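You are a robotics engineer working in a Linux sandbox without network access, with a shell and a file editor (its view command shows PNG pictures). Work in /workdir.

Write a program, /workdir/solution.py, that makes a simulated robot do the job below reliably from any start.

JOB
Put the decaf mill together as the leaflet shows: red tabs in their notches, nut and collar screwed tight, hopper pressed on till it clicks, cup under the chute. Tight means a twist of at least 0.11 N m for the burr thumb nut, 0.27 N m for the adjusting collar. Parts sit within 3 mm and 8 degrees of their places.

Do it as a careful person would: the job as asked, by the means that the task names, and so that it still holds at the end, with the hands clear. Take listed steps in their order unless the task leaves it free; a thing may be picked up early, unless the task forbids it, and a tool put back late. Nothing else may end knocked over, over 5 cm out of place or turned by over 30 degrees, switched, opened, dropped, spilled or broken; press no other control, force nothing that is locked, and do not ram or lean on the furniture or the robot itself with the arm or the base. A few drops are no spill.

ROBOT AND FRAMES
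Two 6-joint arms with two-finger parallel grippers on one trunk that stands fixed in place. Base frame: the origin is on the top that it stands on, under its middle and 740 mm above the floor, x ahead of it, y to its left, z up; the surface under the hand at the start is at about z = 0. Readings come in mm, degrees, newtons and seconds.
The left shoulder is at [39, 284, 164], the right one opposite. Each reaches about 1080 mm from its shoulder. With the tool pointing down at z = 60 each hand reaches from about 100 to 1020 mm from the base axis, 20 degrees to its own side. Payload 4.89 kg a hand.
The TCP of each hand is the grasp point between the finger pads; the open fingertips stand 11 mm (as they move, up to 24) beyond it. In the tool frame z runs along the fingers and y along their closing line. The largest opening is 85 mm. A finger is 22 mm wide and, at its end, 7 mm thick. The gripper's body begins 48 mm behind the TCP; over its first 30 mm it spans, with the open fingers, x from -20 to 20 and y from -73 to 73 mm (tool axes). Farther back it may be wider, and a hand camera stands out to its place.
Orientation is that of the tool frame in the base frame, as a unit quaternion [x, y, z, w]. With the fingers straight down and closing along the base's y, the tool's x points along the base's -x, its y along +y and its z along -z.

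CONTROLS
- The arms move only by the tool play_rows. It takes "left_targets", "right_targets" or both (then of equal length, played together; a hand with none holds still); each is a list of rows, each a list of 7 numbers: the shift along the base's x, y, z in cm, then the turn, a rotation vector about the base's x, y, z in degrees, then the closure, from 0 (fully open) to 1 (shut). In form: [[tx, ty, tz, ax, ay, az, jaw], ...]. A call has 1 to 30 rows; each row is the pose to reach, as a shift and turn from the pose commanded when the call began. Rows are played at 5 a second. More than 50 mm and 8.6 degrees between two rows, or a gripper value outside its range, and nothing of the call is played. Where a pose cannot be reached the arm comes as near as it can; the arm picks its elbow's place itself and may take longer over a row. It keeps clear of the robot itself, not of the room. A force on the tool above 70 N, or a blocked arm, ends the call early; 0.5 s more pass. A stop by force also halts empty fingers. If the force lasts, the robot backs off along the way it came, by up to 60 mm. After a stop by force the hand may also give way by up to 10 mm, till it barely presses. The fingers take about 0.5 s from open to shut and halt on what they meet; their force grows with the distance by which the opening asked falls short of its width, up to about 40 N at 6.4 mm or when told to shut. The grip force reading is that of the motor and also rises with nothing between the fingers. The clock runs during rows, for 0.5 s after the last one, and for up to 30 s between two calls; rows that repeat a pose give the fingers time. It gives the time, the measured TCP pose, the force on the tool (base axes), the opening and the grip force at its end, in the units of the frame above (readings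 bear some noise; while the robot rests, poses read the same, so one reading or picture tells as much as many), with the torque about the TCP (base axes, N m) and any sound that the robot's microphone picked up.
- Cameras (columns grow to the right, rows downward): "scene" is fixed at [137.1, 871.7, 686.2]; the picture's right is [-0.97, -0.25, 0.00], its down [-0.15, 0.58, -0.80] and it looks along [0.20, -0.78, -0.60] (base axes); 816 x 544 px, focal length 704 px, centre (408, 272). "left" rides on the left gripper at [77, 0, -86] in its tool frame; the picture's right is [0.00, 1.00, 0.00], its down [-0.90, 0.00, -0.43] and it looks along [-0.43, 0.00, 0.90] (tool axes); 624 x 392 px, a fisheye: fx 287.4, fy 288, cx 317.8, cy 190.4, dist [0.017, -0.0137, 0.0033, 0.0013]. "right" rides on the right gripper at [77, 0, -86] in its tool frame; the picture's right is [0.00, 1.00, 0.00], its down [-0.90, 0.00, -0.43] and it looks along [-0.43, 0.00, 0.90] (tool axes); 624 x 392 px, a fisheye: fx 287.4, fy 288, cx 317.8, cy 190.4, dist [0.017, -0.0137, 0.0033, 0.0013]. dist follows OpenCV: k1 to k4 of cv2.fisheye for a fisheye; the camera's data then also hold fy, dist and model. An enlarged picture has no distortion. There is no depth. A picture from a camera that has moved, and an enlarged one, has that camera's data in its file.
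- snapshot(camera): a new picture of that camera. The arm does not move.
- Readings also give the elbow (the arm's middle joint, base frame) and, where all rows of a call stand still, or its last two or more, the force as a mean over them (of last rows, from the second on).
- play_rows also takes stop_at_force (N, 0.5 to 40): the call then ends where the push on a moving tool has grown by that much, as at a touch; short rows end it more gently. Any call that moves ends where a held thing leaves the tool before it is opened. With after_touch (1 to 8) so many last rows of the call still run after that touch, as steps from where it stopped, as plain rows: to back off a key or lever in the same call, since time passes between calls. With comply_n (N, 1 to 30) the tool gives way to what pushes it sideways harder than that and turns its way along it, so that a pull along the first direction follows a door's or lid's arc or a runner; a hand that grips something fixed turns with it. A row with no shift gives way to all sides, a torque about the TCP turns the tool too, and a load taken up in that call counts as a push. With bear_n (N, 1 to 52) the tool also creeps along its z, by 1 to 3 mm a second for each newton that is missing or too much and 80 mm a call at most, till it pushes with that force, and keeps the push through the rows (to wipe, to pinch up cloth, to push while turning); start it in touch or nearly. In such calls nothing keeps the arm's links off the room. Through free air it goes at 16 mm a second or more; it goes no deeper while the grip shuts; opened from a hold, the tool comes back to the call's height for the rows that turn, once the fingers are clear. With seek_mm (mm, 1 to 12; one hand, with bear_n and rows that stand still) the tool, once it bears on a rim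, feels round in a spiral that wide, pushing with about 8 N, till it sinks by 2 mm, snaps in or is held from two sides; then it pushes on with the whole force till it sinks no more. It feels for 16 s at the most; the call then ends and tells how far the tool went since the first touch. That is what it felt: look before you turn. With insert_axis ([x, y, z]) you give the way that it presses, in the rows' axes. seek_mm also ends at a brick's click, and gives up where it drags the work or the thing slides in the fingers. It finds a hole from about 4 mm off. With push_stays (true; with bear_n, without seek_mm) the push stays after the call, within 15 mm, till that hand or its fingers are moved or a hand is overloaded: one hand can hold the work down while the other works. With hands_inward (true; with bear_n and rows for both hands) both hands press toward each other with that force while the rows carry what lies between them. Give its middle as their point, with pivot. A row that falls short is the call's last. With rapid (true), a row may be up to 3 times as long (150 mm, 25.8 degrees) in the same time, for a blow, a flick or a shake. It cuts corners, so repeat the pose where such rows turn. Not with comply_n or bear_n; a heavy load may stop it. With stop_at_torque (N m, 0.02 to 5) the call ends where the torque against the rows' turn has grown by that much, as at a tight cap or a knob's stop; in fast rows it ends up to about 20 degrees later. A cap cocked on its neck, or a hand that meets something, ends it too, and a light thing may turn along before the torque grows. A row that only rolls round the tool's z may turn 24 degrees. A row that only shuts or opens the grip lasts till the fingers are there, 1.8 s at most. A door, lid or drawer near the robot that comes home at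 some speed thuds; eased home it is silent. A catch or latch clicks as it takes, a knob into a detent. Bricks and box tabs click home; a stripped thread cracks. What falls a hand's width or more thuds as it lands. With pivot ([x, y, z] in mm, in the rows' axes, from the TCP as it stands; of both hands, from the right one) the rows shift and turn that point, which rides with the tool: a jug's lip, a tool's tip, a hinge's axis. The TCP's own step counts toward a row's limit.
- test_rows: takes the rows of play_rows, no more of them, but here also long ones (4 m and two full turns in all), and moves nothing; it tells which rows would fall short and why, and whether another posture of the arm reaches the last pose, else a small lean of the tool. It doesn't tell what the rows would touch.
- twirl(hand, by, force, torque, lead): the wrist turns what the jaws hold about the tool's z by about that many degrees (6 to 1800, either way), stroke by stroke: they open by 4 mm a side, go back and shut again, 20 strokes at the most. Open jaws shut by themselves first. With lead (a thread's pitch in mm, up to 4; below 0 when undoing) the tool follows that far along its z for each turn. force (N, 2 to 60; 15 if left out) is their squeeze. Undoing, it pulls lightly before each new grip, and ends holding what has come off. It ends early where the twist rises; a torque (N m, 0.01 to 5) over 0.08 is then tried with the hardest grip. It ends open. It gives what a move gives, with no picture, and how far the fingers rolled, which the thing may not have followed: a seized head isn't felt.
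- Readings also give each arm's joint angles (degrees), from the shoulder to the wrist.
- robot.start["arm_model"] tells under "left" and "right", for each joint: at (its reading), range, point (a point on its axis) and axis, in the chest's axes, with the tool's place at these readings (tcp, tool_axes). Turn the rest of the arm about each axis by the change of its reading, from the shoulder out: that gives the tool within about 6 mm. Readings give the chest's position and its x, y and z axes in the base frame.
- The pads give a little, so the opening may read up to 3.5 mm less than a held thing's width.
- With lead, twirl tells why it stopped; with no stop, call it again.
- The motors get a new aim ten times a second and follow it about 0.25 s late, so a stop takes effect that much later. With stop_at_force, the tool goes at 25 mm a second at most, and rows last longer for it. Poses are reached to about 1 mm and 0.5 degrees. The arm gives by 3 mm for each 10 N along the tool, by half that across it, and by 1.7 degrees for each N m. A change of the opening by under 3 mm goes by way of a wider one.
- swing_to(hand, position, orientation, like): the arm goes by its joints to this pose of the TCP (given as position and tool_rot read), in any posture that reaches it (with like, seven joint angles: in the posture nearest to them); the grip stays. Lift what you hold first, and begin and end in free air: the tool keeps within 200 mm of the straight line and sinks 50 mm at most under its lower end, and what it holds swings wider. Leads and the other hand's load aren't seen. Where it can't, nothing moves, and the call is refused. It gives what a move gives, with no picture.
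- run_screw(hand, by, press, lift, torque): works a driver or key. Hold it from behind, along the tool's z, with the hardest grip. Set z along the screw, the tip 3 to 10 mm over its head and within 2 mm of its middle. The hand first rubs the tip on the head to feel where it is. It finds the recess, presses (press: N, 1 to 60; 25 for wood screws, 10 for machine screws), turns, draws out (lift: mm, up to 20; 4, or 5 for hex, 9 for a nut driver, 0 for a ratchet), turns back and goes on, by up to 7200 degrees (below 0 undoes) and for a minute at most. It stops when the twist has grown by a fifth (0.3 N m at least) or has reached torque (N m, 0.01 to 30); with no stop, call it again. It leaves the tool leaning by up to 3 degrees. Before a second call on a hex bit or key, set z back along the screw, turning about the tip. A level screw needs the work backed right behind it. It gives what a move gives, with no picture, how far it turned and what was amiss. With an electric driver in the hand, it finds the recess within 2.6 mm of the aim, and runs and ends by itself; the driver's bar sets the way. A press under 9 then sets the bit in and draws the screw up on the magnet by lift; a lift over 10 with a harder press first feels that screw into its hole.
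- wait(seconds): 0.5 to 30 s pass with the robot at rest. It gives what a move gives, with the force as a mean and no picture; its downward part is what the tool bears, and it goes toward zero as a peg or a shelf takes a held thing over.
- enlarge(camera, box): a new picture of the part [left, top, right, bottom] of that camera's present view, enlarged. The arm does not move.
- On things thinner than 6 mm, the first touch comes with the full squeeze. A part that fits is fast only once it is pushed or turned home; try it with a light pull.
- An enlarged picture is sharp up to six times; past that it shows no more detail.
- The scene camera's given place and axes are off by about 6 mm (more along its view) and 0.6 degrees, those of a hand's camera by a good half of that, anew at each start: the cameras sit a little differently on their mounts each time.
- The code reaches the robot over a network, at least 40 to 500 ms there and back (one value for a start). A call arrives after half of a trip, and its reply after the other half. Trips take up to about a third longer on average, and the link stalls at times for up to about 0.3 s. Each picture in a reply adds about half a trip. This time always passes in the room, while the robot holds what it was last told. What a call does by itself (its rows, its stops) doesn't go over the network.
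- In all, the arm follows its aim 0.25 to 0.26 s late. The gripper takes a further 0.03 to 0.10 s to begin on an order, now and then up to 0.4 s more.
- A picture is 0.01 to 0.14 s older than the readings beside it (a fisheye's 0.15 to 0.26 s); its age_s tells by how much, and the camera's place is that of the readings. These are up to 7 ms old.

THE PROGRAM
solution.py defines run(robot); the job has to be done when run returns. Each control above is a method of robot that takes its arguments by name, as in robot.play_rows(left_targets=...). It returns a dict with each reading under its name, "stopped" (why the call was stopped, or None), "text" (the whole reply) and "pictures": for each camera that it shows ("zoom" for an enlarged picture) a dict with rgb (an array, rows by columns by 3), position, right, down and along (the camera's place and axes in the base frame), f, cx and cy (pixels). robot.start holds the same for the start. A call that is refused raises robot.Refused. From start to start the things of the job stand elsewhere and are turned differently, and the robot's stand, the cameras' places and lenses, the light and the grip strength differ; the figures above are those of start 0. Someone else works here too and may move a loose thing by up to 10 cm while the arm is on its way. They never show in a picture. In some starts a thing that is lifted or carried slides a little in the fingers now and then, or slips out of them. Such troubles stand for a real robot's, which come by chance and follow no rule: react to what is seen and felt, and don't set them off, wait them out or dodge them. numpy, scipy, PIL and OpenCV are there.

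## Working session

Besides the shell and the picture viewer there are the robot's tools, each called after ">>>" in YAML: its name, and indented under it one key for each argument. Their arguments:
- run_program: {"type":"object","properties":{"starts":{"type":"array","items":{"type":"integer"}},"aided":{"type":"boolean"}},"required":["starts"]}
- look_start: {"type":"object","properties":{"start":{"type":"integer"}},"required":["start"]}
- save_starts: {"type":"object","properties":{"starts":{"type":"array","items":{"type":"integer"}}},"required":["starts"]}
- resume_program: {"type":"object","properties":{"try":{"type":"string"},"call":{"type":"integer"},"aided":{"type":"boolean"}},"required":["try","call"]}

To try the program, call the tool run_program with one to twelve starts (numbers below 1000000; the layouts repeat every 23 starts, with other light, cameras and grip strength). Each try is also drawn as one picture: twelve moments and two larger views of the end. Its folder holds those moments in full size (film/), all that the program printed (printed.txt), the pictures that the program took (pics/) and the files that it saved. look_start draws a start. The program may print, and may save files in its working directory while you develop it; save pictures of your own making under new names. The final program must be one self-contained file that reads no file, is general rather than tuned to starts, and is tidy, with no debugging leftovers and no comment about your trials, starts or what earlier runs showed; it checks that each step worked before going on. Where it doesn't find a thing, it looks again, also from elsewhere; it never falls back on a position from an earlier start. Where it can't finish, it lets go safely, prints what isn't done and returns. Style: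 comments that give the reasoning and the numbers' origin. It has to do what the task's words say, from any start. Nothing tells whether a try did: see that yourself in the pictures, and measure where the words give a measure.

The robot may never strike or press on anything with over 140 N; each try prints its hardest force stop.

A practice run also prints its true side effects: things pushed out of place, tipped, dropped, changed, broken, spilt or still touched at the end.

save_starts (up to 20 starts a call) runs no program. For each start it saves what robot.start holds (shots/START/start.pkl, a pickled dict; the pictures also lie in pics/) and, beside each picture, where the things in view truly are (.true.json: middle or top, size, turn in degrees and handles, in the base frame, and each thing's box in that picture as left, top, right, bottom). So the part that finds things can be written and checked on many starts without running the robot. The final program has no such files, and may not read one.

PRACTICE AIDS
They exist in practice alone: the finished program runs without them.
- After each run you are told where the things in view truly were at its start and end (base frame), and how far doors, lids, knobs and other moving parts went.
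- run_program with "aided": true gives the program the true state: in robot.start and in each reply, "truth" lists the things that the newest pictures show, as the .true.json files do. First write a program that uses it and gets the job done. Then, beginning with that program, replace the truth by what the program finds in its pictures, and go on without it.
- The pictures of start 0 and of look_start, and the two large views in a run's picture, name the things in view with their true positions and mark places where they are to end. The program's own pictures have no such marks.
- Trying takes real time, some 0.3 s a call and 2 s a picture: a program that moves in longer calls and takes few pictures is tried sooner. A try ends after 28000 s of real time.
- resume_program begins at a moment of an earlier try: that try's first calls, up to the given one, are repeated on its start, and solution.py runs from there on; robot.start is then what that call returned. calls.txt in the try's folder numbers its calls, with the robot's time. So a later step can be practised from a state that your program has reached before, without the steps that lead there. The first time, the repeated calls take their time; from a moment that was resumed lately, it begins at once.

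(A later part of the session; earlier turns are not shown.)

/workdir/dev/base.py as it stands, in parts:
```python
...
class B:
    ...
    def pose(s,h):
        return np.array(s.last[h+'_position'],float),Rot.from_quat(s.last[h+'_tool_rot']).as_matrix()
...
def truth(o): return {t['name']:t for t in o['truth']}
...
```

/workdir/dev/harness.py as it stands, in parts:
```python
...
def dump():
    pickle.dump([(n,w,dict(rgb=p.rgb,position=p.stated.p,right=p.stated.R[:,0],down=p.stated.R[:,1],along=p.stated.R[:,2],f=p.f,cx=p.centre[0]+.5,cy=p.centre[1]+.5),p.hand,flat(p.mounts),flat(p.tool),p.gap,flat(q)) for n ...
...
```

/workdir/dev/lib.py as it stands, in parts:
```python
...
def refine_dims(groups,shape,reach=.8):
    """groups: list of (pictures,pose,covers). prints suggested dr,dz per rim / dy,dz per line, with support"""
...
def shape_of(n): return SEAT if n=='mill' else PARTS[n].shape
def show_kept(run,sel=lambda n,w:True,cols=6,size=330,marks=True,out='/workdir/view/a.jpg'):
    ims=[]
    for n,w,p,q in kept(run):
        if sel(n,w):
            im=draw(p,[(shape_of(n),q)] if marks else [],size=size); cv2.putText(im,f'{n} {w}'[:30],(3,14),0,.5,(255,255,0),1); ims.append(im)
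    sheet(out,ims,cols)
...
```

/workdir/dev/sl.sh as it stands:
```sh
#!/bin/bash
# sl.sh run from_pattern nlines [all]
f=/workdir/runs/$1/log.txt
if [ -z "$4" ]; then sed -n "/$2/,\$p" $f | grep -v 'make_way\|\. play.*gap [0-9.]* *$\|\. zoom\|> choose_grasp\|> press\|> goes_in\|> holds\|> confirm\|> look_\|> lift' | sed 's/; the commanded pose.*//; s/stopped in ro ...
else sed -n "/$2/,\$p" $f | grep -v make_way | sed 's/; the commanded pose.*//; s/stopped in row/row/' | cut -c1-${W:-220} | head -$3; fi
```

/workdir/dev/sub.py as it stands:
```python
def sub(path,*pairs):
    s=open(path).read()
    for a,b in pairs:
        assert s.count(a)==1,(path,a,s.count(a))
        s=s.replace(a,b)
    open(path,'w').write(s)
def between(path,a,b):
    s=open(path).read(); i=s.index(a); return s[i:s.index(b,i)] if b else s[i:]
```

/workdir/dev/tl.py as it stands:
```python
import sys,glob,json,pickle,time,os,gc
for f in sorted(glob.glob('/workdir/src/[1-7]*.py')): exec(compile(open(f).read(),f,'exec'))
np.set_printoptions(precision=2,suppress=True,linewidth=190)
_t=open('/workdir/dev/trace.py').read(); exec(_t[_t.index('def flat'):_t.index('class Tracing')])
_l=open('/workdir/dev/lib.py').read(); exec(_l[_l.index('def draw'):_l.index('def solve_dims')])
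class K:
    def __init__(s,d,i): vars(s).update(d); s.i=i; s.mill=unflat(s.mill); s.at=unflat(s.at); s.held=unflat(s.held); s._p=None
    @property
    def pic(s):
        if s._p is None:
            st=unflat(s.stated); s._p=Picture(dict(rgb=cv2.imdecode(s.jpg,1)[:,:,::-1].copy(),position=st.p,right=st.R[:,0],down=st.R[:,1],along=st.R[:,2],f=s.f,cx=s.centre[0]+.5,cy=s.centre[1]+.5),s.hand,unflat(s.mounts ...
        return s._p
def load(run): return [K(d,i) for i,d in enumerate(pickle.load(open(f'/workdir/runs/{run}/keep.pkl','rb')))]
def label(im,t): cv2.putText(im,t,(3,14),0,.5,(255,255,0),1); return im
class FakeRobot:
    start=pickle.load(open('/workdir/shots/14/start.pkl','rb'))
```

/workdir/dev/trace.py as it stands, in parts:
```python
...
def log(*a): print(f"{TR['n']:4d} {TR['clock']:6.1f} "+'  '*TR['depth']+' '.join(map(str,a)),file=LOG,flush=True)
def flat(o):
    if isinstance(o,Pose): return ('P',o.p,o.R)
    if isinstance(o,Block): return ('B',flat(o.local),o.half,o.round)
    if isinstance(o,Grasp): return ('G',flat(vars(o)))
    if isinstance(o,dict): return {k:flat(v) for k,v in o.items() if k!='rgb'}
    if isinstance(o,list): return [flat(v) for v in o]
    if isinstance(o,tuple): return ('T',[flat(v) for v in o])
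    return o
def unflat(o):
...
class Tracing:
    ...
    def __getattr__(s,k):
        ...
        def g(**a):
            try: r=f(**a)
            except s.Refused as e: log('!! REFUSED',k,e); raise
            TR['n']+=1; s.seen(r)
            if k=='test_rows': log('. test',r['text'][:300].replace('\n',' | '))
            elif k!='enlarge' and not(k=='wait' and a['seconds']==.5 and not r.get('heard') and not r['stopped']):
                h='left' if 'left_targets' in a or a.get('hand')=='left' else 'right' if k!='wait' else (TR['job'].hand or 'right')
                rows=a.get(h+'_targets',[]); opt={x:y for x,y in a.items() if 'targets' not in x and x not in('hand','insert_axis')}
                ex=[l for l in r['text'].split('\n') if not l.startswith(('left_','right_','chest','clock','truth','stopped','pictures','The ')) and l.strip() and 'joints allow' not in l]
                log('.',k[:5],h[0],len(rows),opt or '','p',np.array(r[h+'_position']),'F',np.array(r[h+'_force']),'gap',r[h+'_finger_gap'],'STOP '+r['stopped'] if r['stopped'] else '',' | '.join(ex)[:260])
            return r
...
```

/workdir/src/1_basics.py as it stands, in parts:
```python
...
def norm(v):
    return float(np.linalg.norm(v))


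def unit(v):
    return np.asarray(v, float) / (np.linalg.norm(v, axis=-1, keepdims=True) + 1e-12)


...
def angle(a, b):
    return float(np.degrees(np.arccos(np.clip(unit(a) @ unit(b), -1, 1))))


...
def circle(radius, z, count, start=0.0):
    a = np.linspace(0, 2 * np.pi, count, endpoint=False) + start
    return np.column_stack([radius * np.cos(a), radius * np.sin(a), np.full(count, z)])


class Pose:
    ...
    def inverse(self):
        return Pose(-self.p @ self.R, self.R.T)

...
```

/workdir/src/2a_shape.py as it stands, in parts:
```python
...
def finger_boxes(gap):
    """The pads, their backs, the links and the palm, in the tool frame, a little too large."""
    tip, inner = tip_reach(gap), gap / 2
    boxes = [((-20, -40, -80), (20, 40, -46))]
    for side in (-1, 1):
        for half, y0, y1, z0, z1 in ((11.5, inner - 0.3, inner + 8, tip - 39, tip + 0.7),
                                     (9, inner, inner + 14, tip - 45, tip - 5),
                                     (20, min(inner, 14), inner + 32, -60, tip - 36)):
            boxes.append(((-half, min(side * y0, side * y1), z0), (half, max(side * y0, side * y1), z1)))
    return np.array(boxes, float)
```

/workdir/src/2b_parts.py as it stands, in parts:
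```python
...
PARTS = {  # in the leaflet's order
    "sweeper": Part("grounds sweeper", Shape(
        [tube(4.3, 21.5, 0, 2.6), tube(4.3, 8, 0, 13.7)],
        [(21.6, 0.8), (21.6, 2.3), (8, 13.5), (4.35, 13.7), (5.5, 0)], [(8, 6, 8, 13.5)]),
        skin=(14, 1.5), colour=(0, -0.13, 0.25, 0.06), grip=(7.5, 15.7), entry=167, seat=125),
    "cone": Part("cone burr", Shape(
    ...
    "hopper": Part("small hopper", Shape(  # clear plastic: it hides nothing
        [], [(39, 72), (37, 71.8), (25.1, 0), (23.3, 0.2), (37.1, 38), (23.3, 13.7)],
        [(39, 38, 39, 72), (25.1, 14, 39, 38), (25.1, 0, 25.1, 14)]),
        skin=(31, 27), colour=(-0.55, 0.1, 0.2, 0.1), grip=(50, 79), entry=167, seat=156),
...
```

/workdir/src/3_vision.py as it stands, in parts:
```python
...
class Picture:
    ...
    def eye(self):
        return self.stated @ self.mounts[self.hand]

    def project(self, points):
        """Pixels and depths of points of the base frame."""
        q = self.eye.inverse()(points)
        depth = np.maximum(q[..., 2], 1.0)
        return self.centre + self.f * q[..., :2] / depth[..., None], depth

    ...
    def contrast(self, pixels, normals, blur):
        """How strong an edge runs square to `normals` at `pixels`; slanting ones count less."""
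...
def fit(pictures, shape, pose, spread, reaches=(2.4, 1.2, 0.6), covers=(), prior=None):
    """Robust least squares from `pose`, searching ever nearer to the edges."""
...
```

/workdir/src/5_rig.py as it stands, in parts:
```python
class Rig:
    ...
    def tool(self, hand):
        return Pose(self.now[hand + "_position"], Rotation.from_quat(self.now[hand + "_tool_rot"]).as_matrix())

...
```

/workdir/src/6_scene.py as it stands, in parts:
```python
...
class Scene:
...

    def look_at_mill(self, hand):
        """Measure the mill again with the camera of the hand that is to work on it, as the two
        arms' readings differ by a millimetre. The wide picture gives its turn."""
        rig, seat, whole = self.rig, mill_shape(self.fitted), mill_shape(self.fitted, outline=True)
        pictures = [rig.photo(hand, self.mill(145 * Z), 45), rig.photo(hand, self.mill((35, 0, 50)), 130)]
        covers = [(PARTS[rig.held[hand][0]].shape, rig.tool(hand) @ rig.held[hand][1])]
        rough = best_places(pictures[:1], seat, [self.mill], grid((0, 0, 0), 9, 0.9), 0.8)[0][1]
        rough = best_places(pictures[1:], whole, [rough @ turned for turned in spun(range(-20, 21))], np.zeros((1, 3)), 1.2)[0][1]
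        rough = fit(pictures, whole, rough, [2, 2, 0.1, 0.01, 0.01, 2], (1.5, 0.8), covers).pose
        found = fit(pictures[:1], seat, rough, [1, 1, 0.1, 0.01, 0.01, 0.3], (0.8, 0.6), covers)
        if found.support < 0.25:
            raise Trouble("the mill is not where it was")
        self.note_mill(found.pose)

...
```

```bash
cd /workdir && W=210 dev/sl.sh 029_start65 '===== nut' 125 | grep -v '^  *[a-z]* foot\|> allows\|every row\|= True \[' | head -90
```

```text
 189  327.3 ===== nut189
 189  327.3 > take nut
 189  327.3     = right local [ 0.   0.  27.5] lean 0 merit -2.0 [1.2s]
 189  327.3   > examine right nut
 190  332.2     . play_ r 12  p [ 60.7 224.2 133.8] F [ 0.3 -0.1  0.7] gap 85.1  head pan, tilt: [6.2, 66.1]
 193  335.9       . play_ l 8  p [-74.2 274.3 627.9] F [-0.3  0.2 -0.3] gap 85.1  head pan, tilt: [6.2, 66.1]
 194  340.3     . play_ r 16  p [-30.5 238.1 133.2] F [ 0.3  0.  -0.2] gap 85.1  head pan, tilt: [6.2, 66.1]
 196  341.4     = nut foot [ 22.7 287.9   0. ] tilt 0.0 err [-0.3 -0.1  0.3] tt 0 sup 0.50 0.50 0.40 0.49 0.48 [3.6s]
 196  341.4     = right local [ 0.   0.  27.5] lean 0 merit 3.0 [0.4s]
 197  346.2     . play_ l 6  p [-128.   360.3  628.8] F [-0.6  0.3  0.3] gap 85.1  head pan, tilt: [6.2, 66.1]
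 198  347.7   . play_ r 4  p [ 22.2 287.5 128. ] F [-0.2  0.2  0.2] gap 85.1  head pan, tilt: [6.2, 66.1]
 199  348.9   . play_ r 1  p [ 22.3 287.4 128.1] F [-0.2 -0.1  0. ] gap 30.9  head pan, tilt: [6.2, 66.1]
 200  348.9     . test right hand would fall short: row 4, 5, 6 (row 4: the arm would meet the robot's body; short by 16.0 mm and 0.0 degrees; no clear posture reaches the last pose from here; it does with the 
 200  348.9     = False [0.0s]
 200  348.9     = right local [ 0.   0.  27.5] lean 0 merit 2.2 [0.7s]
 201  350.4   . play_ r 1  p [ 22.1 287.2 132.8] F [ 0.1 -0.4  0. ] gap 30.9  head pan, tilt: [6.2, 66.1]
 202  353.9   . play_ r 14  p [ 22.5 288.4 132.2] F [-0.2  0.5 -0.7] gap 30.9  head pan, tilt: [6.2, 66.1]
 203  354.7   . play_ r 1 {'stop_at_force': 6} p [ 22.8 288.4 129.1] F [-0.2  0.   0.8] gap 30.9  head pan, tilt: [6.2, 66.1]
 204  355.5   . play_ r 1  p [ 22.8 288.3 129.1] F [-0.7 -0.1 -0.2] gap 30.9  head pan, tilt: [6.2, 66.1]
 206  359.0   . play_ r 4 {'stop_at_force': 6} p [ 23.2 287.6  57.2] F [-0.6 -0.2  0.6] gap 30.9  head pan, tilt: [6.2, 66.1]
 208  360.0     = nut foot [ 22.7 287.9   0. ] tilt 0.0 err [-0.3 -0.1  0.3] tt 0 sup 0.67 0.56 [0.2s]
 209  361.3   . play_ r 2  p [ 22.4 287.3  42.3] F [-0.8 -0.1 -0.1] gap 30.9  head pan, tilt: [6.2, 66.1]
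 210  362.1   . play_ r 1  p [ 22.3 287.4  42.4] F [0.4 1.  0.2] gap 30.9  head pan, tilt: [6.2, 66.1]
 211  363.1   . play_ r 4 {'stop_at_force': 5} p [ 22.  287.3  41.3] F [-0.1  0.1 -0.3] gap 30.9  right hand out of reach, approached as far as the arm can: row 2 (row 2: the arm would meet the robot's body; sh
 212  364.1   . play_ r 4  p [ 22.  287.3  41.3] F [-0.3  0.8 -0.1] gap 30.9  right hand out of reach, approached as far as the arm can: row 2 (row 2: the arm would meet the robot's body; short by 6.0 mm and 0.
 212  364.1   !! Trouble the right hand was held up on its way (out of reach)
 212  364.1 > recover
 213  365.6   . wait r 0 {'seconds': 1.0} p [ 22.  287.3  41.3] F [-0.4  0.6 -1.3] gap 30.9  head pan, tilt: [6.2, 66.1]
 213  365.6   > let_go
 214  366.6     . play_ r 1  p [ 22.  287.3  41.3] F [0.1 0.  0.5] gap 38.8  head pan, tilt: [6.2, 66.1]
 215  368.0     . play_ r 4  p [ 22.3 287.7  65.7] F [-0.4 -0.2  0.2] gap 38.8  head pan, tilt: [6.2, 66.1]
 216  369.4     . play_ r 4  p [ 22.1 288.4 133.1] F [1.1 0.1 0.3] gap 38.8  head pan, tilt: [6.2, 66.1]
 216  369.4 ===== nut216
 216  369.4 > seek nut True False
 216  369.4   > survey nut True
 217  374.4       . play_ r 21  p [ -18.5 -194.7  712.6] F [-0.7  0.5 -0.1] gap 38.8  head pan, tilt: [6.2, 66.1]
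 218  379.4     . play_ l 21  p [440.2 170.6 380.3] F [-0.1  0.   1.3] gap 85.1  head pan, tilt: [6.2, 66.1]
 222  381.9     . play_ r 1  p [ -18.  -193.8  712.4] F [-0.6  0.3  0. ] gap 84.9  head pan, tilt: [6.2, 66.1]
 223  386.2     . play_ r 17  p [ 439.3 -171.1  381.8] F [ 0.6 -0.9 -0.1] gap 84.9  head pan, tilt: [6.2, 66.1]
 227  389.2     . play_ r 5  p [ 301.7 -170.3  380.3] F [-0.5  0.4 -0.1] gap 84.9  head pan, tilt: [6.2, 66.1]
 231  392.4     . play_ l 6  p [299.5 171.4 379.7] F [ 0.6 -0.5 -1.2] gap 85.1  head pan, tilt: [6.2, 66.1]
 234  393.5     = mill [265.5  46.2  -0. ] head 3.4 err [-0.6  0.2] dyaw 0.4 boards 2 chances [array([ 231. , -157.8,   17.4])]
 234  393.5   > examine right nut
 235  426.4     . play_ r 10  p [ 224.7 -164.5  122.9] F [-0.6  0.4  0.1] gap 84.9  head pan, tilt: [6.2, 66.1]
 238  432.3     . play_ r 20  p [ 251.6 -165.   126. ] F [0.2 0.3 0.1] gap 84.9  head pan, tilt: [6.2, 66.1]
 240  433.4     !! Trouble the burr thumb nut is not where it was
 240  433.4   > find_on_mill nut
 241  438.0     . play_ l 7  p [267.2  45.8 247.7] F [-0.3  0.3 -0.4] gap 85.1  head pan, tilt: [6.2, 66.1]
 244  444.0     . play_ l 20  p [263.8  44.2 249.1] F [-0.2  0.4  0. ] gap 85.1  head pan, tilt: [6.2, 66.1]
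 246  445.0     = nut foot [304.3  84.2 132.1] tilt 61.2 err [ 287.7 -203.4  128.6] tt 0 sup 0.29 0.26 0.29 0.57 0.18 0.26 [4.1s]
 246  445.0 > take nut
 246  445.0     = left local [-11.7  -0.3  22.7] lean 34 merit 1.0 [0.1s]
 246  445.0   > examine left nut
 247  450.2     . play_ l 3  p [311.6  85.4 212.2] F [-0.5 -0.2  0. ] gap 85.1  head pan, tilt: [6.2, 66.1]
 250  456.0     . play_ l 20  p [310.8  84.4 211.8] F [-0.7 -0.6  0.2] gap 85.1  head pan, tilt: [6.2, 66.1]
 252  457.1     !! Trouble the burr thumb nut is not where it was
 252  457.1   !! Trouble the burr thumb nut is not where it was
 252  457.1 > recover
 253  461.3   . wait l 0 {'seconds': 1.0} p [310.9  84.4 211.8] F [-0.2 -0.4  0.3] gap 85.1  head pan, tilt: [6.2, 66.1]
 253  461.3   > let_go
 254  462.1     . play_ l 1  p [310.9  84.4 211.8] F [-0.2  0.7  1.4] gap 85.1  head pan, tilt: [6.2, 66.1]
 255  462.8     . play_ l 1  p [311.   84.5 212.9] F [-1.2  0.4  0.6] gap 85.1  head pan, tilt: [6.2, 66.1]
 255  462.8 ===== nut255
 255  462.8 > seek nut True True
 255  462.8   > find_on_mill nut
 256  464.3     . play_ l 3  p [266.3  45.4 250.2] F [0.3 0.2 0. ] gap 85.1  head pan, tilt: [6.2, 66.1]
 259  470.2     . play_ l 20  p [265.2  45.8 248. ] F [-0.8  0.  -0.3] gap 85.1  head pan, tilt: [6.2, 66.1]
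 261  471.3     = nut foot [305.2  84.4 130.9] tilt 61.0 err [ 288.5 -203.2  127.4] tt 0 sup 0.30 0.25 0.29 0.58 0.28 0.27 [3.9s]
 261  471.3 > take nut
 261  471.3     = left local [-11.7  -0.3  22.8] lean 34 merit 1.0 [0.1s]
 261  471.3   > examine left nut
 262  476.4     . play_ l 3  p [312.7  84.8 211. ] F [-0.1  0.  -0.6] gap 85.1  head pan, tilt: [6.2, 66.1]
 265  482.4     . play_ l 20  p [311.9  84.5 211. ] F [0.4 0.  0.2] gap 85.1  head pan, tilt: [6.2, 66.1]
 267  483.4     !! Trouble the burr thumb nut is not where it was
 267  483.4   !! Trouble the burr thumb nut is not where it was
 267  483.4 > recover
 268  487.6   . wait l 0 {'seconds': 1.0} p [311.9  84.5 211. ] F [-0.2  0.5 -0.7] gap 85.1  head pan, tilt: [6.2, 66.1]
 268  487.6   > let_go
 269  488.4     . play_ l 1  p [311.9  84.5 211. ] F [-0.1 -0.7 -0.4] gap 85.1  head pan, tilt: [6.2, 66.1]
 270  489.1     . play_ l 1  p [313.   84.8 211.8] F [ 0.1 -0.1  0.5] gap 85.1  head pan, tilt: [6.2, 66.1]
 270  489.1 ===== nut270
 270  489.1 > seek nut True True
 270  489.1   > find_on_mill nut
 271  490.7     . play_ l 3  p [265.3  46.6 249.4] F [-0.5  1.1 -0.2] gap 85.1  head pan, tilt: [6.2, 66.1]
 274  496.6     . play_ l 20  p [264.5  45.5 248.1] F [-0.3  0.4  0.1] gap 85.1  head pan, tilt: [6.2, 66.1]
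 276  497.7     = nut foot [305.9  85.1 129.4] tilt 60.8 err [ 289.3 -202.5  126. ] tt 0 sup 0.26 0.25 0.27 0.32 0.58 0.28 [4.0s]
 276  497.7 > take nut
 276  497.7     = left local [-11.6  -0.4  22.8] lean 34 merit 1.0 [0.1s]
 276  497.7   > examine left nut
 277  502.4     . play_ l 3  p [311.2  86.3 209.5] F [-0.1  0.5 -0.8] gap 85.1  head pan, tilt: [6.2, 66.1]
```

```bash
cd /workdir && sed -i 's/sed .s\/; the commanded pose.\*\/\/; s\/stopped in row\/row\/; s\/ truetilt/sed '"'"'s\/ *head pan, tilt.*\/\/; s\/; the commanded pose.*\/\/; s\/stopped in row\/row\/; s\/ truetilt/' dev/sl.sh && sed -i "s/and 'joints allow' not in l\]/and 'joints allow' not in l and 'head pan' not in l]/" dev/trace.py && cat > dev/rec.py <<'EOF'
import sys,re
# what happened after troubles
for run in sys.argv[1:]:
    print('#',run)
    stack=[];on=False;last=''
    for l in open(f'/workdir/runs/{run}/log.txt').read().split('\n'):
        m=re.match(r'\s*(\d+)\s+([\d.]+) ( *)(.*)',l)
        if not m: continue
        n,t,ind,s=m.groups(); d=len(ind)//2
        if s.startswith('> '): stack=stack[:d]+[s.split()[1]]; continue
        top=stack[d-1] if 0<d<=len(stack) else ''
        s=re.sub(r' +',' ',s).replace('[ ','[').replace('array','')
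        if 'left the tool' in s: on=True; print(n,'SLIP in',stack[:d],re.search(r'p \[[^\]]*\]',s).group(0)); continue
        if s.startswith('!! Trouble'):
            on=True
            if s!=last and 'slipped' not in s: print(n,' !',top,s[11:])
            last=s; continue
        last=''
        if s.startswith(('DROP','RIGHTED','GAVE','!! MOVED')): on=s.startswith('DROP') or on and not s.startswith('RIGHTED'); print(n,s[:110]); continue
        if not on or not s.startswith('= '): continue
        if top=='survey': print(n,'  survey',re.sub(r'\.\d*','',s[s.index('chances')+8:])[:110])
        elif top in('examine','find_on_mill'): print(n,' ',top[:4],re.sub(r' age 0| \[[\d.]+s\]| foot| dyaw [-\d.]+','',s[2:]).replace('truetilt','tt')[:125])
        elif top=='inspect' and 'True' in s[:7] or top=='drive_home': on=False
EOF
python3 dev/rec.py 029_start54 029_start63 029_start64 029_start67 028_start2; cd runs; python3 ../dev/sum.py 029_start5[4-9] 029_start6* | grep -o 'cup[0-9]*:.*\|hopper[0-9]*:.*' | sed 's/cf([^)]*) mj[^ ]* //' | sort | cut -c1-150
```

```text
# 029_start54
206 SLIP in ['set_in'] p [88.8 270.5 155.9]
227   survey [([30 , 95, 35])]
233   exam ring [29.7 95.5 29.2] tilt 102.2 err [0.2 0.5 0.4] tt 102 sup 0.46 0.44 0.66 0.65 0.37 0.34
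239   exam ring [29.7 95.5 29. ] tilt 102.2 err [0.3 0.5 0.3] tt 102 sup 0.67 0.67 0.30 0.67 0.24
267   exam ring [189. 240.1 8. ] tilt 0.0 err [-0. 0.1 -0.2] tt 0 sup 0.69 0.65 0.65 0.36 0.32 0.29
322 SLIP in ['lift'] p [309.3 162.8 136.6]
341   survey [([316, 168, 8])]
347   exam collar [315.7 168.8 8. ] tilt 0.0 err [-0.3 -0.2 -0.2] tt 0 sup 0.43 0.77 0.77 0.60 0.46 0.62
353   exam collar [315.7 168.8 8. ] tilt 0.0 err [-0.3 -0.2 -0.2] tt 0 sup 0.77 0.77 0.58 0.46 0.32
412 SLIP in ['set_in'] p [297. 37.5 230.3]
422   find seal [284.9 28.9 149.5] tilt 66.1 err [-0.1 0.6 -0.7] tt 67 sup 0.27 0.26 0.30 0.63 0.52 0.24
428   exam seal [284.9 28.9 149.3] tilt 66.1 err [-0.2 0.5 -0.9] tt 67 sup 0.61 0.72 0.61 0.73 0.29
456   exam seal [261.4 207.1 8. ] tilt 0.0 err [0.4 0.1 -0.4] tt 0 sup 0.32 0.74 0.84 0.74 0.84 0.84
# 029_start63
173 SLIP in ['set_in', 'make_way'] p [307.9 -16.7 229.4]
192   survey [([304, 239, 12])]
198   exam nut [302.9 233.6 21.8] tilt 177.8 err [0.1 -0.2 -0.4] tt 180 sup 0.51 0.37 0.61 0.60 0.62 0.50
204   exam nut [302.9 233.7 21.7] tilt 179.3 err [-0.1 -0.3 -0.6] tt 180 sup 0.62 0.62 0.47 0.60 0.61
234   exam nut [302. 200.3 17. ] tilt 87.9 err [-0.6 0. 0.2] tt 89 sup 0.59 0.65 0.65 0.38 0.39 0.49
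263   exam nut [298.7 206.8 8. ] tilt 0.0 err [-0.3 -0.2 0.3] tt 0 sup 0.50 0.58 0.58 0.42 0.46 0.58
490 !! MOVED lid [168.0, -252.0, 22.0] -> [225.0, -222.0, 22.0] since 489
492  ! confirm the small hopper lid is not where it was
513   survey [([224, -223, 8]), ([234, 28, 17]), ([230, -0, 17])]
519   exam lid [224.8 -222.4 8. ] tilt 0.0 err [-0.2 -0.4 -0.8] tt 0 sup 0.55 0.42 0.73 0.39 0.40 0.32
525   exam lid [224.8 -222.3 8. ] tilt 0.0 err [-0.2 -0.3 -0.8] tt 0 sup 0.76 0.76 0.41 0.31 0.36
# 029_start64
126 SLIP in ['lift'] p [245.6 235.4 60.5]
147   survey [([243, 229, 11]), ([308, -13, 15])]
153   exam cone [244.5 236. 8. ] tilt 0.0 err [0.5 -0. 0. ] tt 0 sup 0.54 0.51 0.55 0.53 0.33 0.35
159   exam cone [244.2 235.9 8. ] tilt 0.0 err [0.2 -0.1 0. ] tt 0 sup 0.60 0.60 0.32 0.48 0.60
296 SLIP in ['lift'] p [428.3 169.2 136.1]
315   survey [([436, 186, 8]), ([199, 186 , 29]), ([199, 154 , 29])]
321   exam collar [435. 185.2 8. ] tilt 0.0 err [-0. 0.2 -0.2] tt 0 sup 0.45 0.78 0.78 0.78 0.47 0.55
327   exam collar [435.1 185.2 8. ] tilt 0.0 err [0.1 0.2 -0.2] tt 0 sup 0.79 0.79 0.27 0.28 0.79
# 029_start67
373 SLIP in ['set_in'] p [417. 13.2 303.4]
384   find none sup 0.19 0.16 0.16 0.19 0.16 0.22
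401   survey [([410 , -86 , 25])]
407   exam lid [410.4 -83.2 27.1] tilt 179.3 err [0.3 -0. -0.2] tt 180 sup 0.56 0.61 0.64 0.50 0.44 0.40
413   exam lid [409.9 -84.4 26.9] tilt 176.2 err [0.1 -0.6 -0.3] tt 180 sup 0.52 0.52 0.39 0.44 0.39
439  ! examine the small hopper lid is not where it was
457   survey [([426 , -206 , 7]), ([286, 9, 35]), ([287, 2 , 25])]
463   exam lid [425.4 -208. 8. ] tilt 0.0 err [0.4 0. -0.8] tt 0 sup 0.59 0.68 0.68 0.49 0.49 0.38
469   exam lid [425.5 -208. 8. ] tilt 0.0 err [0.5 0. -0.8] tt 0 sup 0.69 0.69 0.49 0.48 0.27
# 028_start2
248 SLIP in ['set_in'] p [408.1 -1.6 231.6]
258   find none sup 0.32 0.28 0.28 0.33 0.31 0.29
275   survey [([366, 98, 8])]
281   exam collar [366. 96.9 8. ] tilt 0.0 err [0. -0.1 -0.2] tt 0 sup 0.44 0.77 0.77 0.77 0.77 0.70
287   exam collar [366.1 96.8 8. ] tilt 0.0 err [0.1 -0.2 -0.2] tt 0 sup 0.80 0.80 0.80 0.59 0.79
303 SLIP in ['lift'] p [365.2 95.2 138. ]
322   survey [([374, 92, 8])]
328   exam collar [373.1 90.5 8. ] tilt 0.0 err [0.1 -0.5 -0.2] tt 0 sup 0.47 0.77 0.76 0.77 0.47 0.58
335   exam collar [373.3 90.5 8. ] tilt 0.0 err [0.3 -0.5 -0.2] tt 0 sup 0.81 0.81 0.32 0.58 0.31
394 SLIP in ['set_in'] p [365.1 -277.8 198.2]
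413   survey [([296 , -354 , 7])]
419   exam seal [297.1 -353.5 8. ] tilt 0.0 err [0.1 -0.5 -0.5] tt 0 sup 0.41 0.71 0.82 0.71 0.36 0.34
425   exam seal [297. -353.6 8. ] tilt 0.0 err [0. -0.6 -0.4] tt 0 sup 0.73 0.80 0.74 0.41 0.41
627 SLIP in ['lift'] p [264.5 -36.8 163.6]
636   find cup [262. -35.4 14. ] tilt 0.0 err [0. -0.4 -0.5] tt 0 sup 0.16 0.14 0.12 0.65 0.77 0.22
642   exam cup [262.1 -35.4 14. ] tilt 0.0 err [0.1 -0.4 -0.5] tt 0 sup 0.76 0.76 0.71 0.76 0.76
662  ! look_at_holder the mill is not where it was
677   exam cup [295.1 -244.6 8. ] tilt 0.0 err [0.1 0.4 -0.5] tt 0 sup 0.28 0.73 0.73 0.65 0.39 0.73
cup387: mill(0.3,-0. 0.82) ih(-0.1,0.1,-1.2) ih(0.3,0.3,-0.7) foot[81.5,-0.4,14.5] inspT0.68
cup390: mill(-0.2,0.2 0.66) ih(-0.4,0.2,0.2) ih(0.2,-0.1,1.2) foot[82.3,-0.3,14.8] inspT0.75
cup408: mill(-0.3,0.7 0.53) ih(0.1,0.6,-0.2) ih(-1.1,-0.6,-0.1) foot[81.9,0.1,14.5] inspT0.73
cup411: mill(-0.2,-0.4 0.58) ih(0.6,-0.2,-0.4) ih(0.,0.4,0.3) foot[81.5,0.6,15.5] inspT0.71
cup478: mill(-0.3,-0.5 0.61) ih(-0.5,-0.1,0.1) ih(-0.4,-0.3,0.5) foot[82.,0.1,14.8] inspT0.74
cup478: mill(0.6,0.3 0.66) ih(-0.6,-0.7,0.) ih(-0.9,0.,0.7) foot[82.6,-0.,15.2] inspT0.71
cup503: mill(-0.8,0. 0.66) ih(0.6,0.5,0.4) ih(0.4,-0.2,0.2) foot[81.9,-0.6,14.8] inspT0.71
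cup562: mill(0.2,-1.3 0.70) ih(0.,0.4,-0.2) ih(0.,-0.1,0.) foot[82.,-0.8,14.1] inspT0.71
cup572: mill(0.1,-0.5 0.50) ih(0.3,-0.7,-0.2) ih(-0.2,-0.3,0.7) foot[82.8,-0.3,14.2] inspT0.76
cup648: mill(1.,0. 0.63) ih(-0.,-0.6,-0.3) ih(-0.6,-0.6,0.) foot[81.6,0.5,13.6] inspT0.68
hopper311: mill(-0.6,0.1 0.62) ih(-0.,-0.1,0.3) inT156.2 foot[-0.4,0.4,156.2]
hopper316: mill(0.5,0. 0.60) ih(0.2,-0.6,0.1) inT156.8 foot[0.1,-0.7,156.8]
hopper318: mill(-2.,0.4 0.49) ih(-0.8,0.1,-0.7) inT156. foot[-1.5,-0.1,156.]
hopper326: mill(-0.4,0.3 0.61) ih(-2.2,-1.9,2.1) inF168.3 inT159.6 foot[0.8,0.7,158.6]
hopper327: mill(-0.6,-0.6 0.55) ih(-0.2,-0.4,-0.1) inT156.3 foot[-1.,-0.3,156.3]
hopper401: mill(-0.4,0.1 0.63) ih(0.1,0.6,-0.5) inT156.2 foot[-0.2,-0.6,156.2]
hopper405: mill(0.1,-0.2 0.61) ih(-0.4,-0.4,-0.2) inT156. foot[0.4,-0.4,156.]
hopper441: mill(2.,-0.3 0.37) ih(-1.4,-1.1,1.4) inT158.5 foot[1.5,0.5,158.5]
hopper486: mill(-0.6,-0.4 0.60) ih(0.,-0.5,-0.5) inT156.1 foot[-0.1,0.,156.1]
hopper573: mill(-0.7,-1. 0.63) ih(-0.3,0.2,0.3) inT155.8 foot[0.5,0.6,155.8]
```

```bash
cd /workdir && cat > /tmp/b1.py <<'EOF'
exec(open('/workdir/dev/tl.py').read())
import os
for run in sorted(glob.glob('/workdir/runs/02[689]_*')):
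    run=os.path.basename(run)
    try: ks=load(run)
    except Exception: continue
    for k in ks:
        if k.held and 'look_in_hand' in k.why:
            name,held=k.held; tool=unflat(k.tool); t=k.truth[name]
            d=(np.array(t['centre'])-(tool@held)(PARTS[name].middle))@tool.R; dt=t['tilt']-angle((tool@held).axis,Z)
            if norm(d)>1.9 or abs(dt)>2: print(run,k.i,k.n,name,'slide',d,'dtilt %.1f'%dt,'age',k.n-t['n'])
EOF
python3 /tmp/b1.py; grep -l 'hopper326\|hopper441\|hopper318' runs/029*/log.txt
```

```text
026_start0 66 229 seal slide [1.67 1.02 0.26] dtilt -0.1 age 0
026_start0 74 260 hopper slide [0.31 0.91 1.7 ] dtilt 0.9 age 0
026_start1 87 283 hopper slide [1.97 0.76 0.46] dtilt -0.4 age 0
026_start11 26 60 sweeper slide [-1.74  1.23  0.08] dtilt -0.4 age 0
026_start3 42 128 nut slide [ 1.79  1.21 -0.15] dtilt -0.3 age 0
026_start4 42 117 nut slide [-2.05  0.38 -0.08] dtilt -0.2 age 0
026_start4 69 240 seal slide [1.75 1.26 0.11] dtilt 11.9 age 0
026_start5 46 117 cone slide [-1.88 -0.45  1.01] dtilt 0.9 age 0
026_start8 34 92 cone slide [0.55 0.93 1.95] dtilt -0.1 age 0
026_start8 50 166 ring slide [-0.74  1.77  0.29] dtilt -0.4 age 0
026_start8 74 265 hopper slide [0.12 1.02 3.64] dtilt 2.9 age 0
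029_start61 56 232 ring slide [-0.18 -0.21  1.87] dtilt 2.6 age 0
029_start63 102 469 hopper slide [-4.46 -0.76  4.89] dtilt 7.7 age 0
029_start63 129 602 cup slide [ 2.23 -0.06 -0.49] dtilt -0.8 age 0
029_start65 51 178 cone slide [-0.06  0.58  4.3 ] dtilt -0.1 age 0
029_start65 170 637 lid slide [-0.27 -0.07  2.36] dtilt -0.1 age 0
runs/029_start61/log.txt
runs/029_start63/log.txt
runs/029_start67/log.txt
```

```bash
cd /workdir && cat > /tmp/b2.py <<'EOF'
exec(open('/workdir/dev/tl.py').read())
import os
D=[]
for run in sorted(glob.glob('/workdir/runs/02[89]_*')):
    run=os.path.basename(run)
    for k in load(run):
        if k.part=='hopper' and k.held and ('look_in_hand' in k.why or k.why=='take' or 'look_at_mill' in k.why) or k.part=='hopper' and k.why in('take/confirm','take/examine'): k.run=run; D.append(k)
pickle.dump([dict(vars(k),mill=flat(k.mill),at=flat(k.at),held=flat(k.held)) for k in D],open('/tmp/hop.pkl','wb'))
rs=np.arange(21,42,.25); zs=np.arange(-3,76,.5)
acc=np.zeros((3,len(zs),len(rs))); cnt=acc*0+1e-3
for k in D:
    if not(k.held and 'mill' not in k.why) or k.run=='029_start63' and k.why!='take': continue
    p=k.pic; pose=p.tool@k.held[1]; e=pose.inverse()(p.eye.p); b=np.arctan2(e[1],e[0])
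    for j,arc in enumerate((np.linspace(-50,50,15),np.r_[np.linspace(60,110,8),-np.linspace(60,110,8)],np.linspace(125,235,15))):
        a=b+np.radians(arc); P=np.stack(np.broadcast_arrays(rs[None,:,None]*np.cos(a),rs[None,:,None]*np.sin(a),zs[:,None,None]),-1); T=np.column_stack([-np.sin(a),np.cos(a),0*a])
        u=p.project(pose(P))[0]; al=unit(p.project(pose(P+.1*T))[0]-u); c=p.contrast(u,al[...,::-1]*[1,-1],1.4)
        acc[j]+=(c**2/(c**2+.06**2)).mean(-1); cnt[j]+=1
    k._p=None
m=acc/cnt; ims=[]
for j in range(3):
    im=cv2.applyColorMap(np.clip(m[j]*400,0,255).astype(np.uint8),cv2.COLORMAP_INFERNO); im=cv2.resize(im,None,fx=4,fy=6,interpolation=cv2.INTER_NEAREST)
    for r,z in PARTS['hopper'].shape.rims: cv2.circle(im,(int((r-21)*16+2),int((z+3)*12+3)),4,(0,255,0),1)
    for r in range(22,42,2): cv2.putText(im,str(r),(int((r-21)*16-6),10),0,.35,(255,255,255))
    for z in range(0,76,5): cv2.putText(im,str(z),(0,int((z+3)*12+6)),0,.35,(255,255,255))
    ims.append(im)
k=[k for k in D if k.why=='take'][3]; im=cv2.resize(k.pic.rgb[:,:,::-1],(ims[0].shape[0],)*2,interpolation=cv2.INTER_CUBIC); im=np.clip((im.astype(float)-im.mean())*1.8+128,0,255).astype(np.uint8)
cv2.imwrite('/workdir/view/a.jpg',np.hstack(ims+[im]))
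EOF
python3 /tmp/b2.py
```

```text
(no output)
```

View /workdir/view/a.jpg

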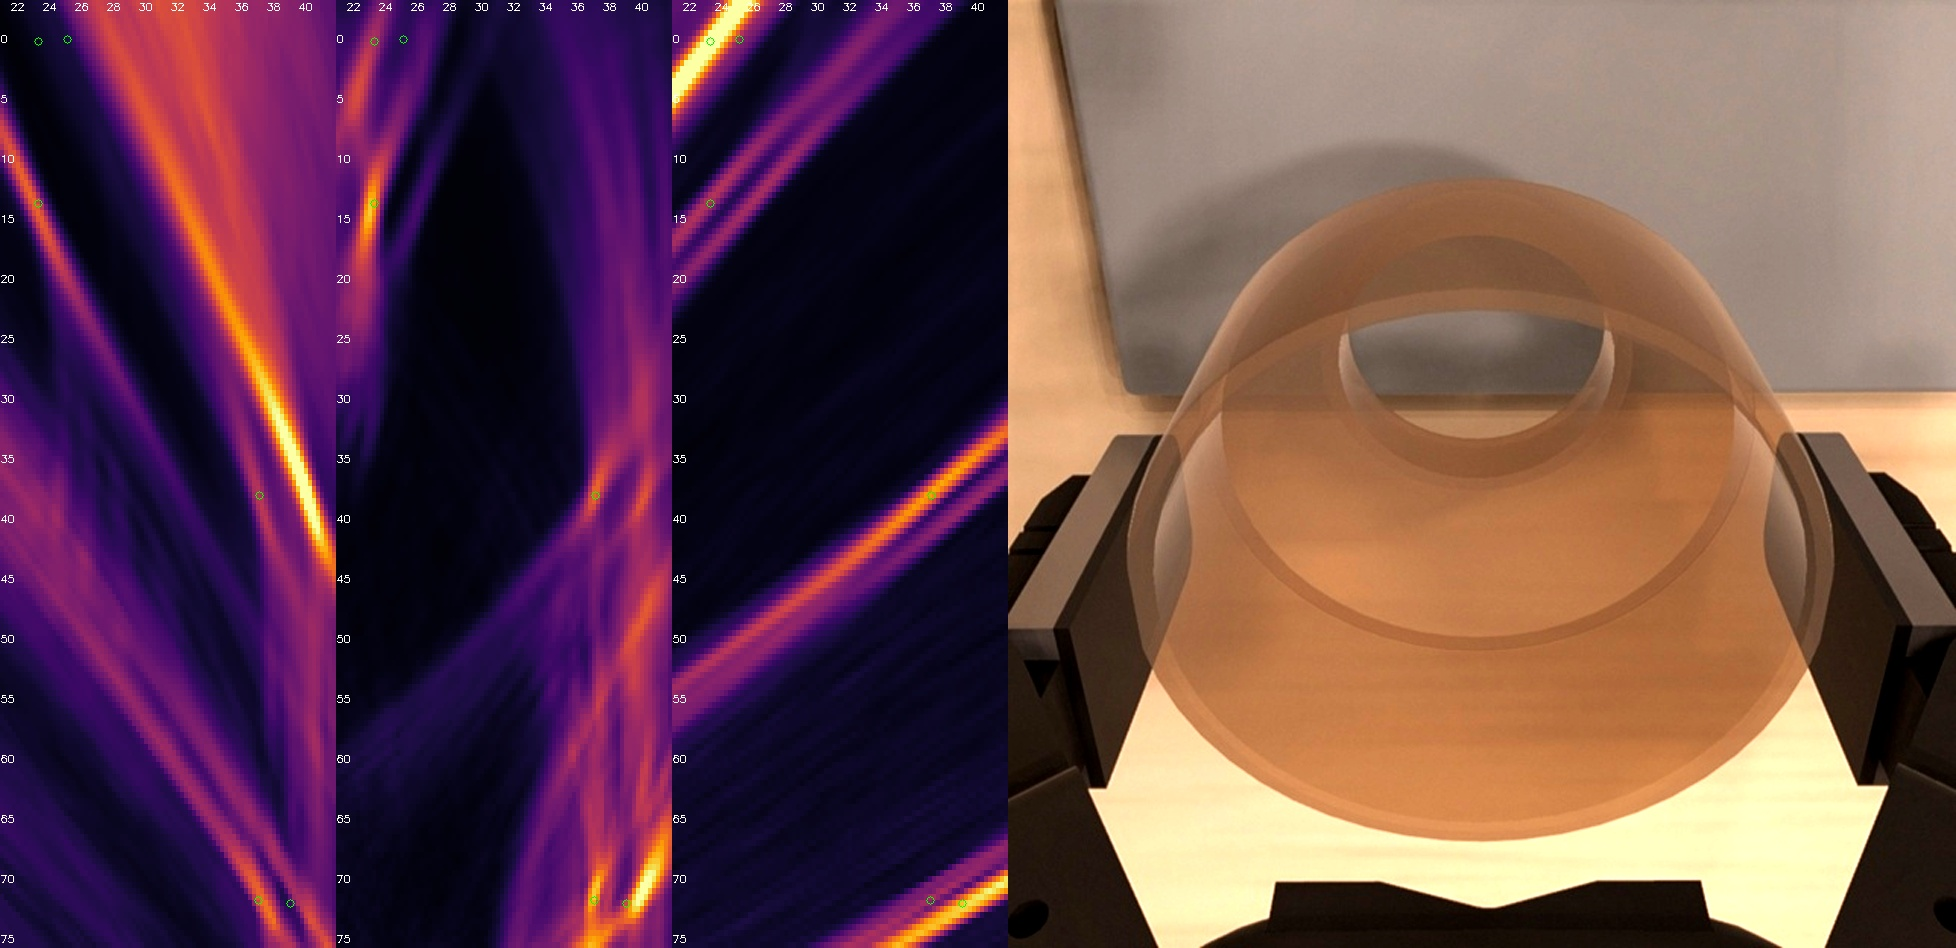

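```bash
cd /workdir && cat > /tmp/e3.py <<'EOF'
import sys; sys.path.insert(0,'/workdir/dev')
from sub import *
S='/workdir/src/'
sub(S+'2b_parts.py',
("""        [], [(39, 72), (37, 71.8), (25.1, 0), (23.3, 0.2), (37.1, 38), (23.3, 13.7)],
        [(39, 38, 39, 72), (25.1, 14, 39, 38), (25.1, 0, 25.1, 14)]),""",
"""        [], [(39.9, 71.7), (37.2, 71.8), (39.9, 37.8), (37.2, 37.8), (23.1, 13.7), (25.8, 0), (23.1, 0.1)],
        [(39.9, 38, 39.9, 72), (25.8, 14, 39.9, 38), (25.8, 0, 25.8, 14)]),"""))
sub(S+'2a_shape.py',
("""                                     (20, min(inner, 14), inner + 32, -60, tip - 36)):""",
"""                                     (20, min(inner, inner / 2 + 7), inner + 32, -48, tip - 36),
                                     (20, min(inner, 14), inner + 32, -60, -48)):"""))
EOF
python3 /tmp/e3.py; cat > /tmp/b3.py <<'EOF'
exec(open('/workdir/dev/tl.py').read())
import os
names=sys.argv[1:]
G={n:[] for n in names}
for run in sorted(glob.glob('/workdir/runs/02[89]_*')):
    ks=load(os.path.basename(run))
    for i,k in enumerate(ks):
        if k.part in names and k.why=='take/confirm' and k.truth[k.part]['tilt']==0 and ks[i-2].why=='take/examine' and k.part in k.at:
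            pose=k.at[k.part]
            if norm(pose(PARTS[k.part].middle)-k.truth[k.part]['centre'])>2: continue
            G[k.part].append(([ks[i-2],ks[i-1],k],pose))
for n in names:
    sh=PARTS[n].shape; gs=[]; sup=[]
    for ks,pose in G[n][:12]:
        pics=[k.pic for k in ks]; f=fit(pics,sh,pose,[1,1,.05,.01,.01,.01],(1.2,.6)); gs.append((pics,f.pose,())); sup.append(f.support)
    print(n,np.array(sup)); refine_dims(gs,sh,.8)
    for ks,_ in G[n]:
        for k in ks: k._p=None
EOF
python3 /tmp/b3.py hopper lid cone nut seal sweeper ring collar cup | cut -c1-110
```

```text
hopper [0.41 0.31 0.4  0.34 0.43 0.37 0.37 0.38 0.28 0.4  0.37]
0 (39.9, 71.7) n 3399 sup 0.50 d [-0.06 -0.08]
1 (37.2, 71.8) n 3234 sup 0.28 d [-0.08 -0.31]
2 (39.9, 37.8) n 3399 sup 0.36 d [ 0.09 -0.03]
3 (37.2, 37.8) n 3234 sup 0.39 d [-0.15 -0.05]
4 (23.1, 13.7) n 2310 sup 0.45 d [-0.08  0.06]
5 (25.8, 0) n 2475 sup 0.19 d [-0.04 -0.23]
6 (23.1, 0.1) n 2310 sup 0.32 d [-0.04  0.48]
7 (39.9, 38, 39.9, 72) n 1122 sup 0.62 d [-0.02  0.  ]
8 (25.8, 14, 39.9, 38) n 26 sup 0.51 d [ 0.06 -0.03]
9 (25.8, 0, 25.8, 14) n 462 sup 0.13 d [-0.14 -0.  ]
lid [0.49 0.68 0.58 0.65 0.66 0.55 0.66 0.71 0.66 0.66]
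0 (41.1, 9.1) n 2996 sup 0.69 d [-0.04 -0.13]
1 (41.1, 7.4) n 2026 sup 0.56 d [-0.03  0.7 ]
2 (11, 25.6) n 1380 sup 0.55 d [ 0.01 -0.31]
4 (11, 9.5, 11, 25.6) n 480 sup 0.73 d [-0. -0.]
cone [0.59 0.64 0.48 0.64 0.61 0.58 0.6  0.51 0.56 0.61 0.57 0.57]
0 (15.1, 0.3) n 1164 sup 0.56 d [ 0.03 -0.01]
1 (8.7, 18) n 1476 sup 0.47 d [-0.02 -0.05]
2 (4.35, 18) n 1152 sup 0.77 d [ 0.01 -0.13]
3 (4.35, 0) n 88 sup 0.56 d [-0.04  0.12]
4 (15.1, 0, 14, 9.5) n 288 sup 0.51 d [0.02 0.  ]
5 (14, 9.5, 8.7, 18) n 30 sup 0.64 d [0.01 0.01]
nut [0.55 0.55 0.5  0.51 0.56 0.52 0.58 0.6  0.47 0.5  0.6  0.56]
0 (9.4, 0.1) n 831 sup 0.65 d [ 0.   -0.06]
1 (9.1, 10.9) n 1452 sup 0.63 d [-0.04 -0.02]
2 (7.9, 13.2) n 1404 sup 0.69 d [ 0.01 -0.09]
4 (4, 14.4) n 1152 sup 0.08 d [-0.03  0.16]
5 (9.4, 0, 9.4, 11) n 360 sup 0.73 d [ 0. -0.]
seal [0.68 0.64 0.68 0.69 0.69 0.67 0.68 0.68 0.71 0.61 0.67 0.67]
0 (27.6, 7.8) n 2844 sup 0.76 d [-0.06  0.03]
1 (27.6, 0.8) n 1351 sup 0.75 d [-0.05 -0.03]
2 (26.8, 9) n 2772 sup 0.65 d [0.03 0.03]
3 (23.6, 9.1) n 2556 sup 0.50 d [0.04 0.34]
4 (22.9, 1) n 1433 sup 0.76 d [ 0.09 -0.15]
5 (27.6, 1, 27.6, 8) n 216 sup 0.75 d [-0.08  0.  ]
sweeper [0.71 0.74 0.69 0.8  0.71 0.73 0.69 0.55 0.62 0.74 0.61]
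0 (21.6, 0.8) n 1531 sup 0.62 d [0.03 0.32]
1 (21.6, 2.3) n 2157 sup 0.72 d [-0.04  0.05]
2 (8, 13.5) n 1320 sup 0.65 d [-0.03  0.01]
3 (4.35, 13.7) n 1056 sup 0.77 d [0.   0.08]
5 (8, 6, 8, 13.5) n 198 sup 0.74 d [-0.01  0.  ]
ring [0.69 0.68 0.58 0.66 0.67 0.7  0.69 0.67 0.64 0.62]
0 (22.3, 35.2) n 2040 sup 0.60 d [ 0.06 -0.34]
1 (16.9, 35.6) n 1710 sup 0.65 d [0.05 0.19]
2 (27.4, 10.6) n 1505 sup 0.72 d [0.03 0.11]
3 (27.4, 5.8) n 1109 sup 0.67 d [0.01 0.09]
5 (16.9, 0) n 362 sup 0.47 d [0.14 0.05]
6 (22.4, 11, 22.4, 35) n 720 sup 0.79 d [0.01 0.  ]
collar [0.65 0.7  0.71 0.7  0.61 0.7  0.69 0.69 0.56 0.6  0.71 0.66]
0 (29.9, 17.4) n 2988 sup 0.67 d [-0.02  0.07]
1 (23, 17.5) n 2520 sup 0.65 d [0.05 0.08]
2 (29.9, 0.3) n 1296 sup 0.60 d [-0.02  0.34]
3 (23, 13.7) n 1686 sup 0.73 d [-0.03  0.17]
4 (28.3, 0) n 950 sup 0.59 d [-0.01  0.2 ]
5 (29.9, 0, 29.9, 17.4) n 576 sup 0.69 d [0.02 0.  ]
cup [0.65 0.49 0.63 0.47 0.73 0.69 0.53 0.6  0.65 0.54 0.67 0.55]
0 (26.9, 55) n 2772 sup 0.57 d [-0.01 -0.05]
1 (25.9, 55) n 2700 sup 0.65 d [ 0.01 -0.09]
2 (27.1, 1.6) n 1347 sup 0.63 d [-0.07  0.27]
3 (25.6, 1.6) n 756 sup 0.42 d [ 0.32 -0.28]
4 (25.7, 0) n 556 sup 0.35 d [ 0.16 -0.25]
5 (27.1, 1.5, 27.1, 55) n 1728 sup 0.65 d [-0.09  0.  ]
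```

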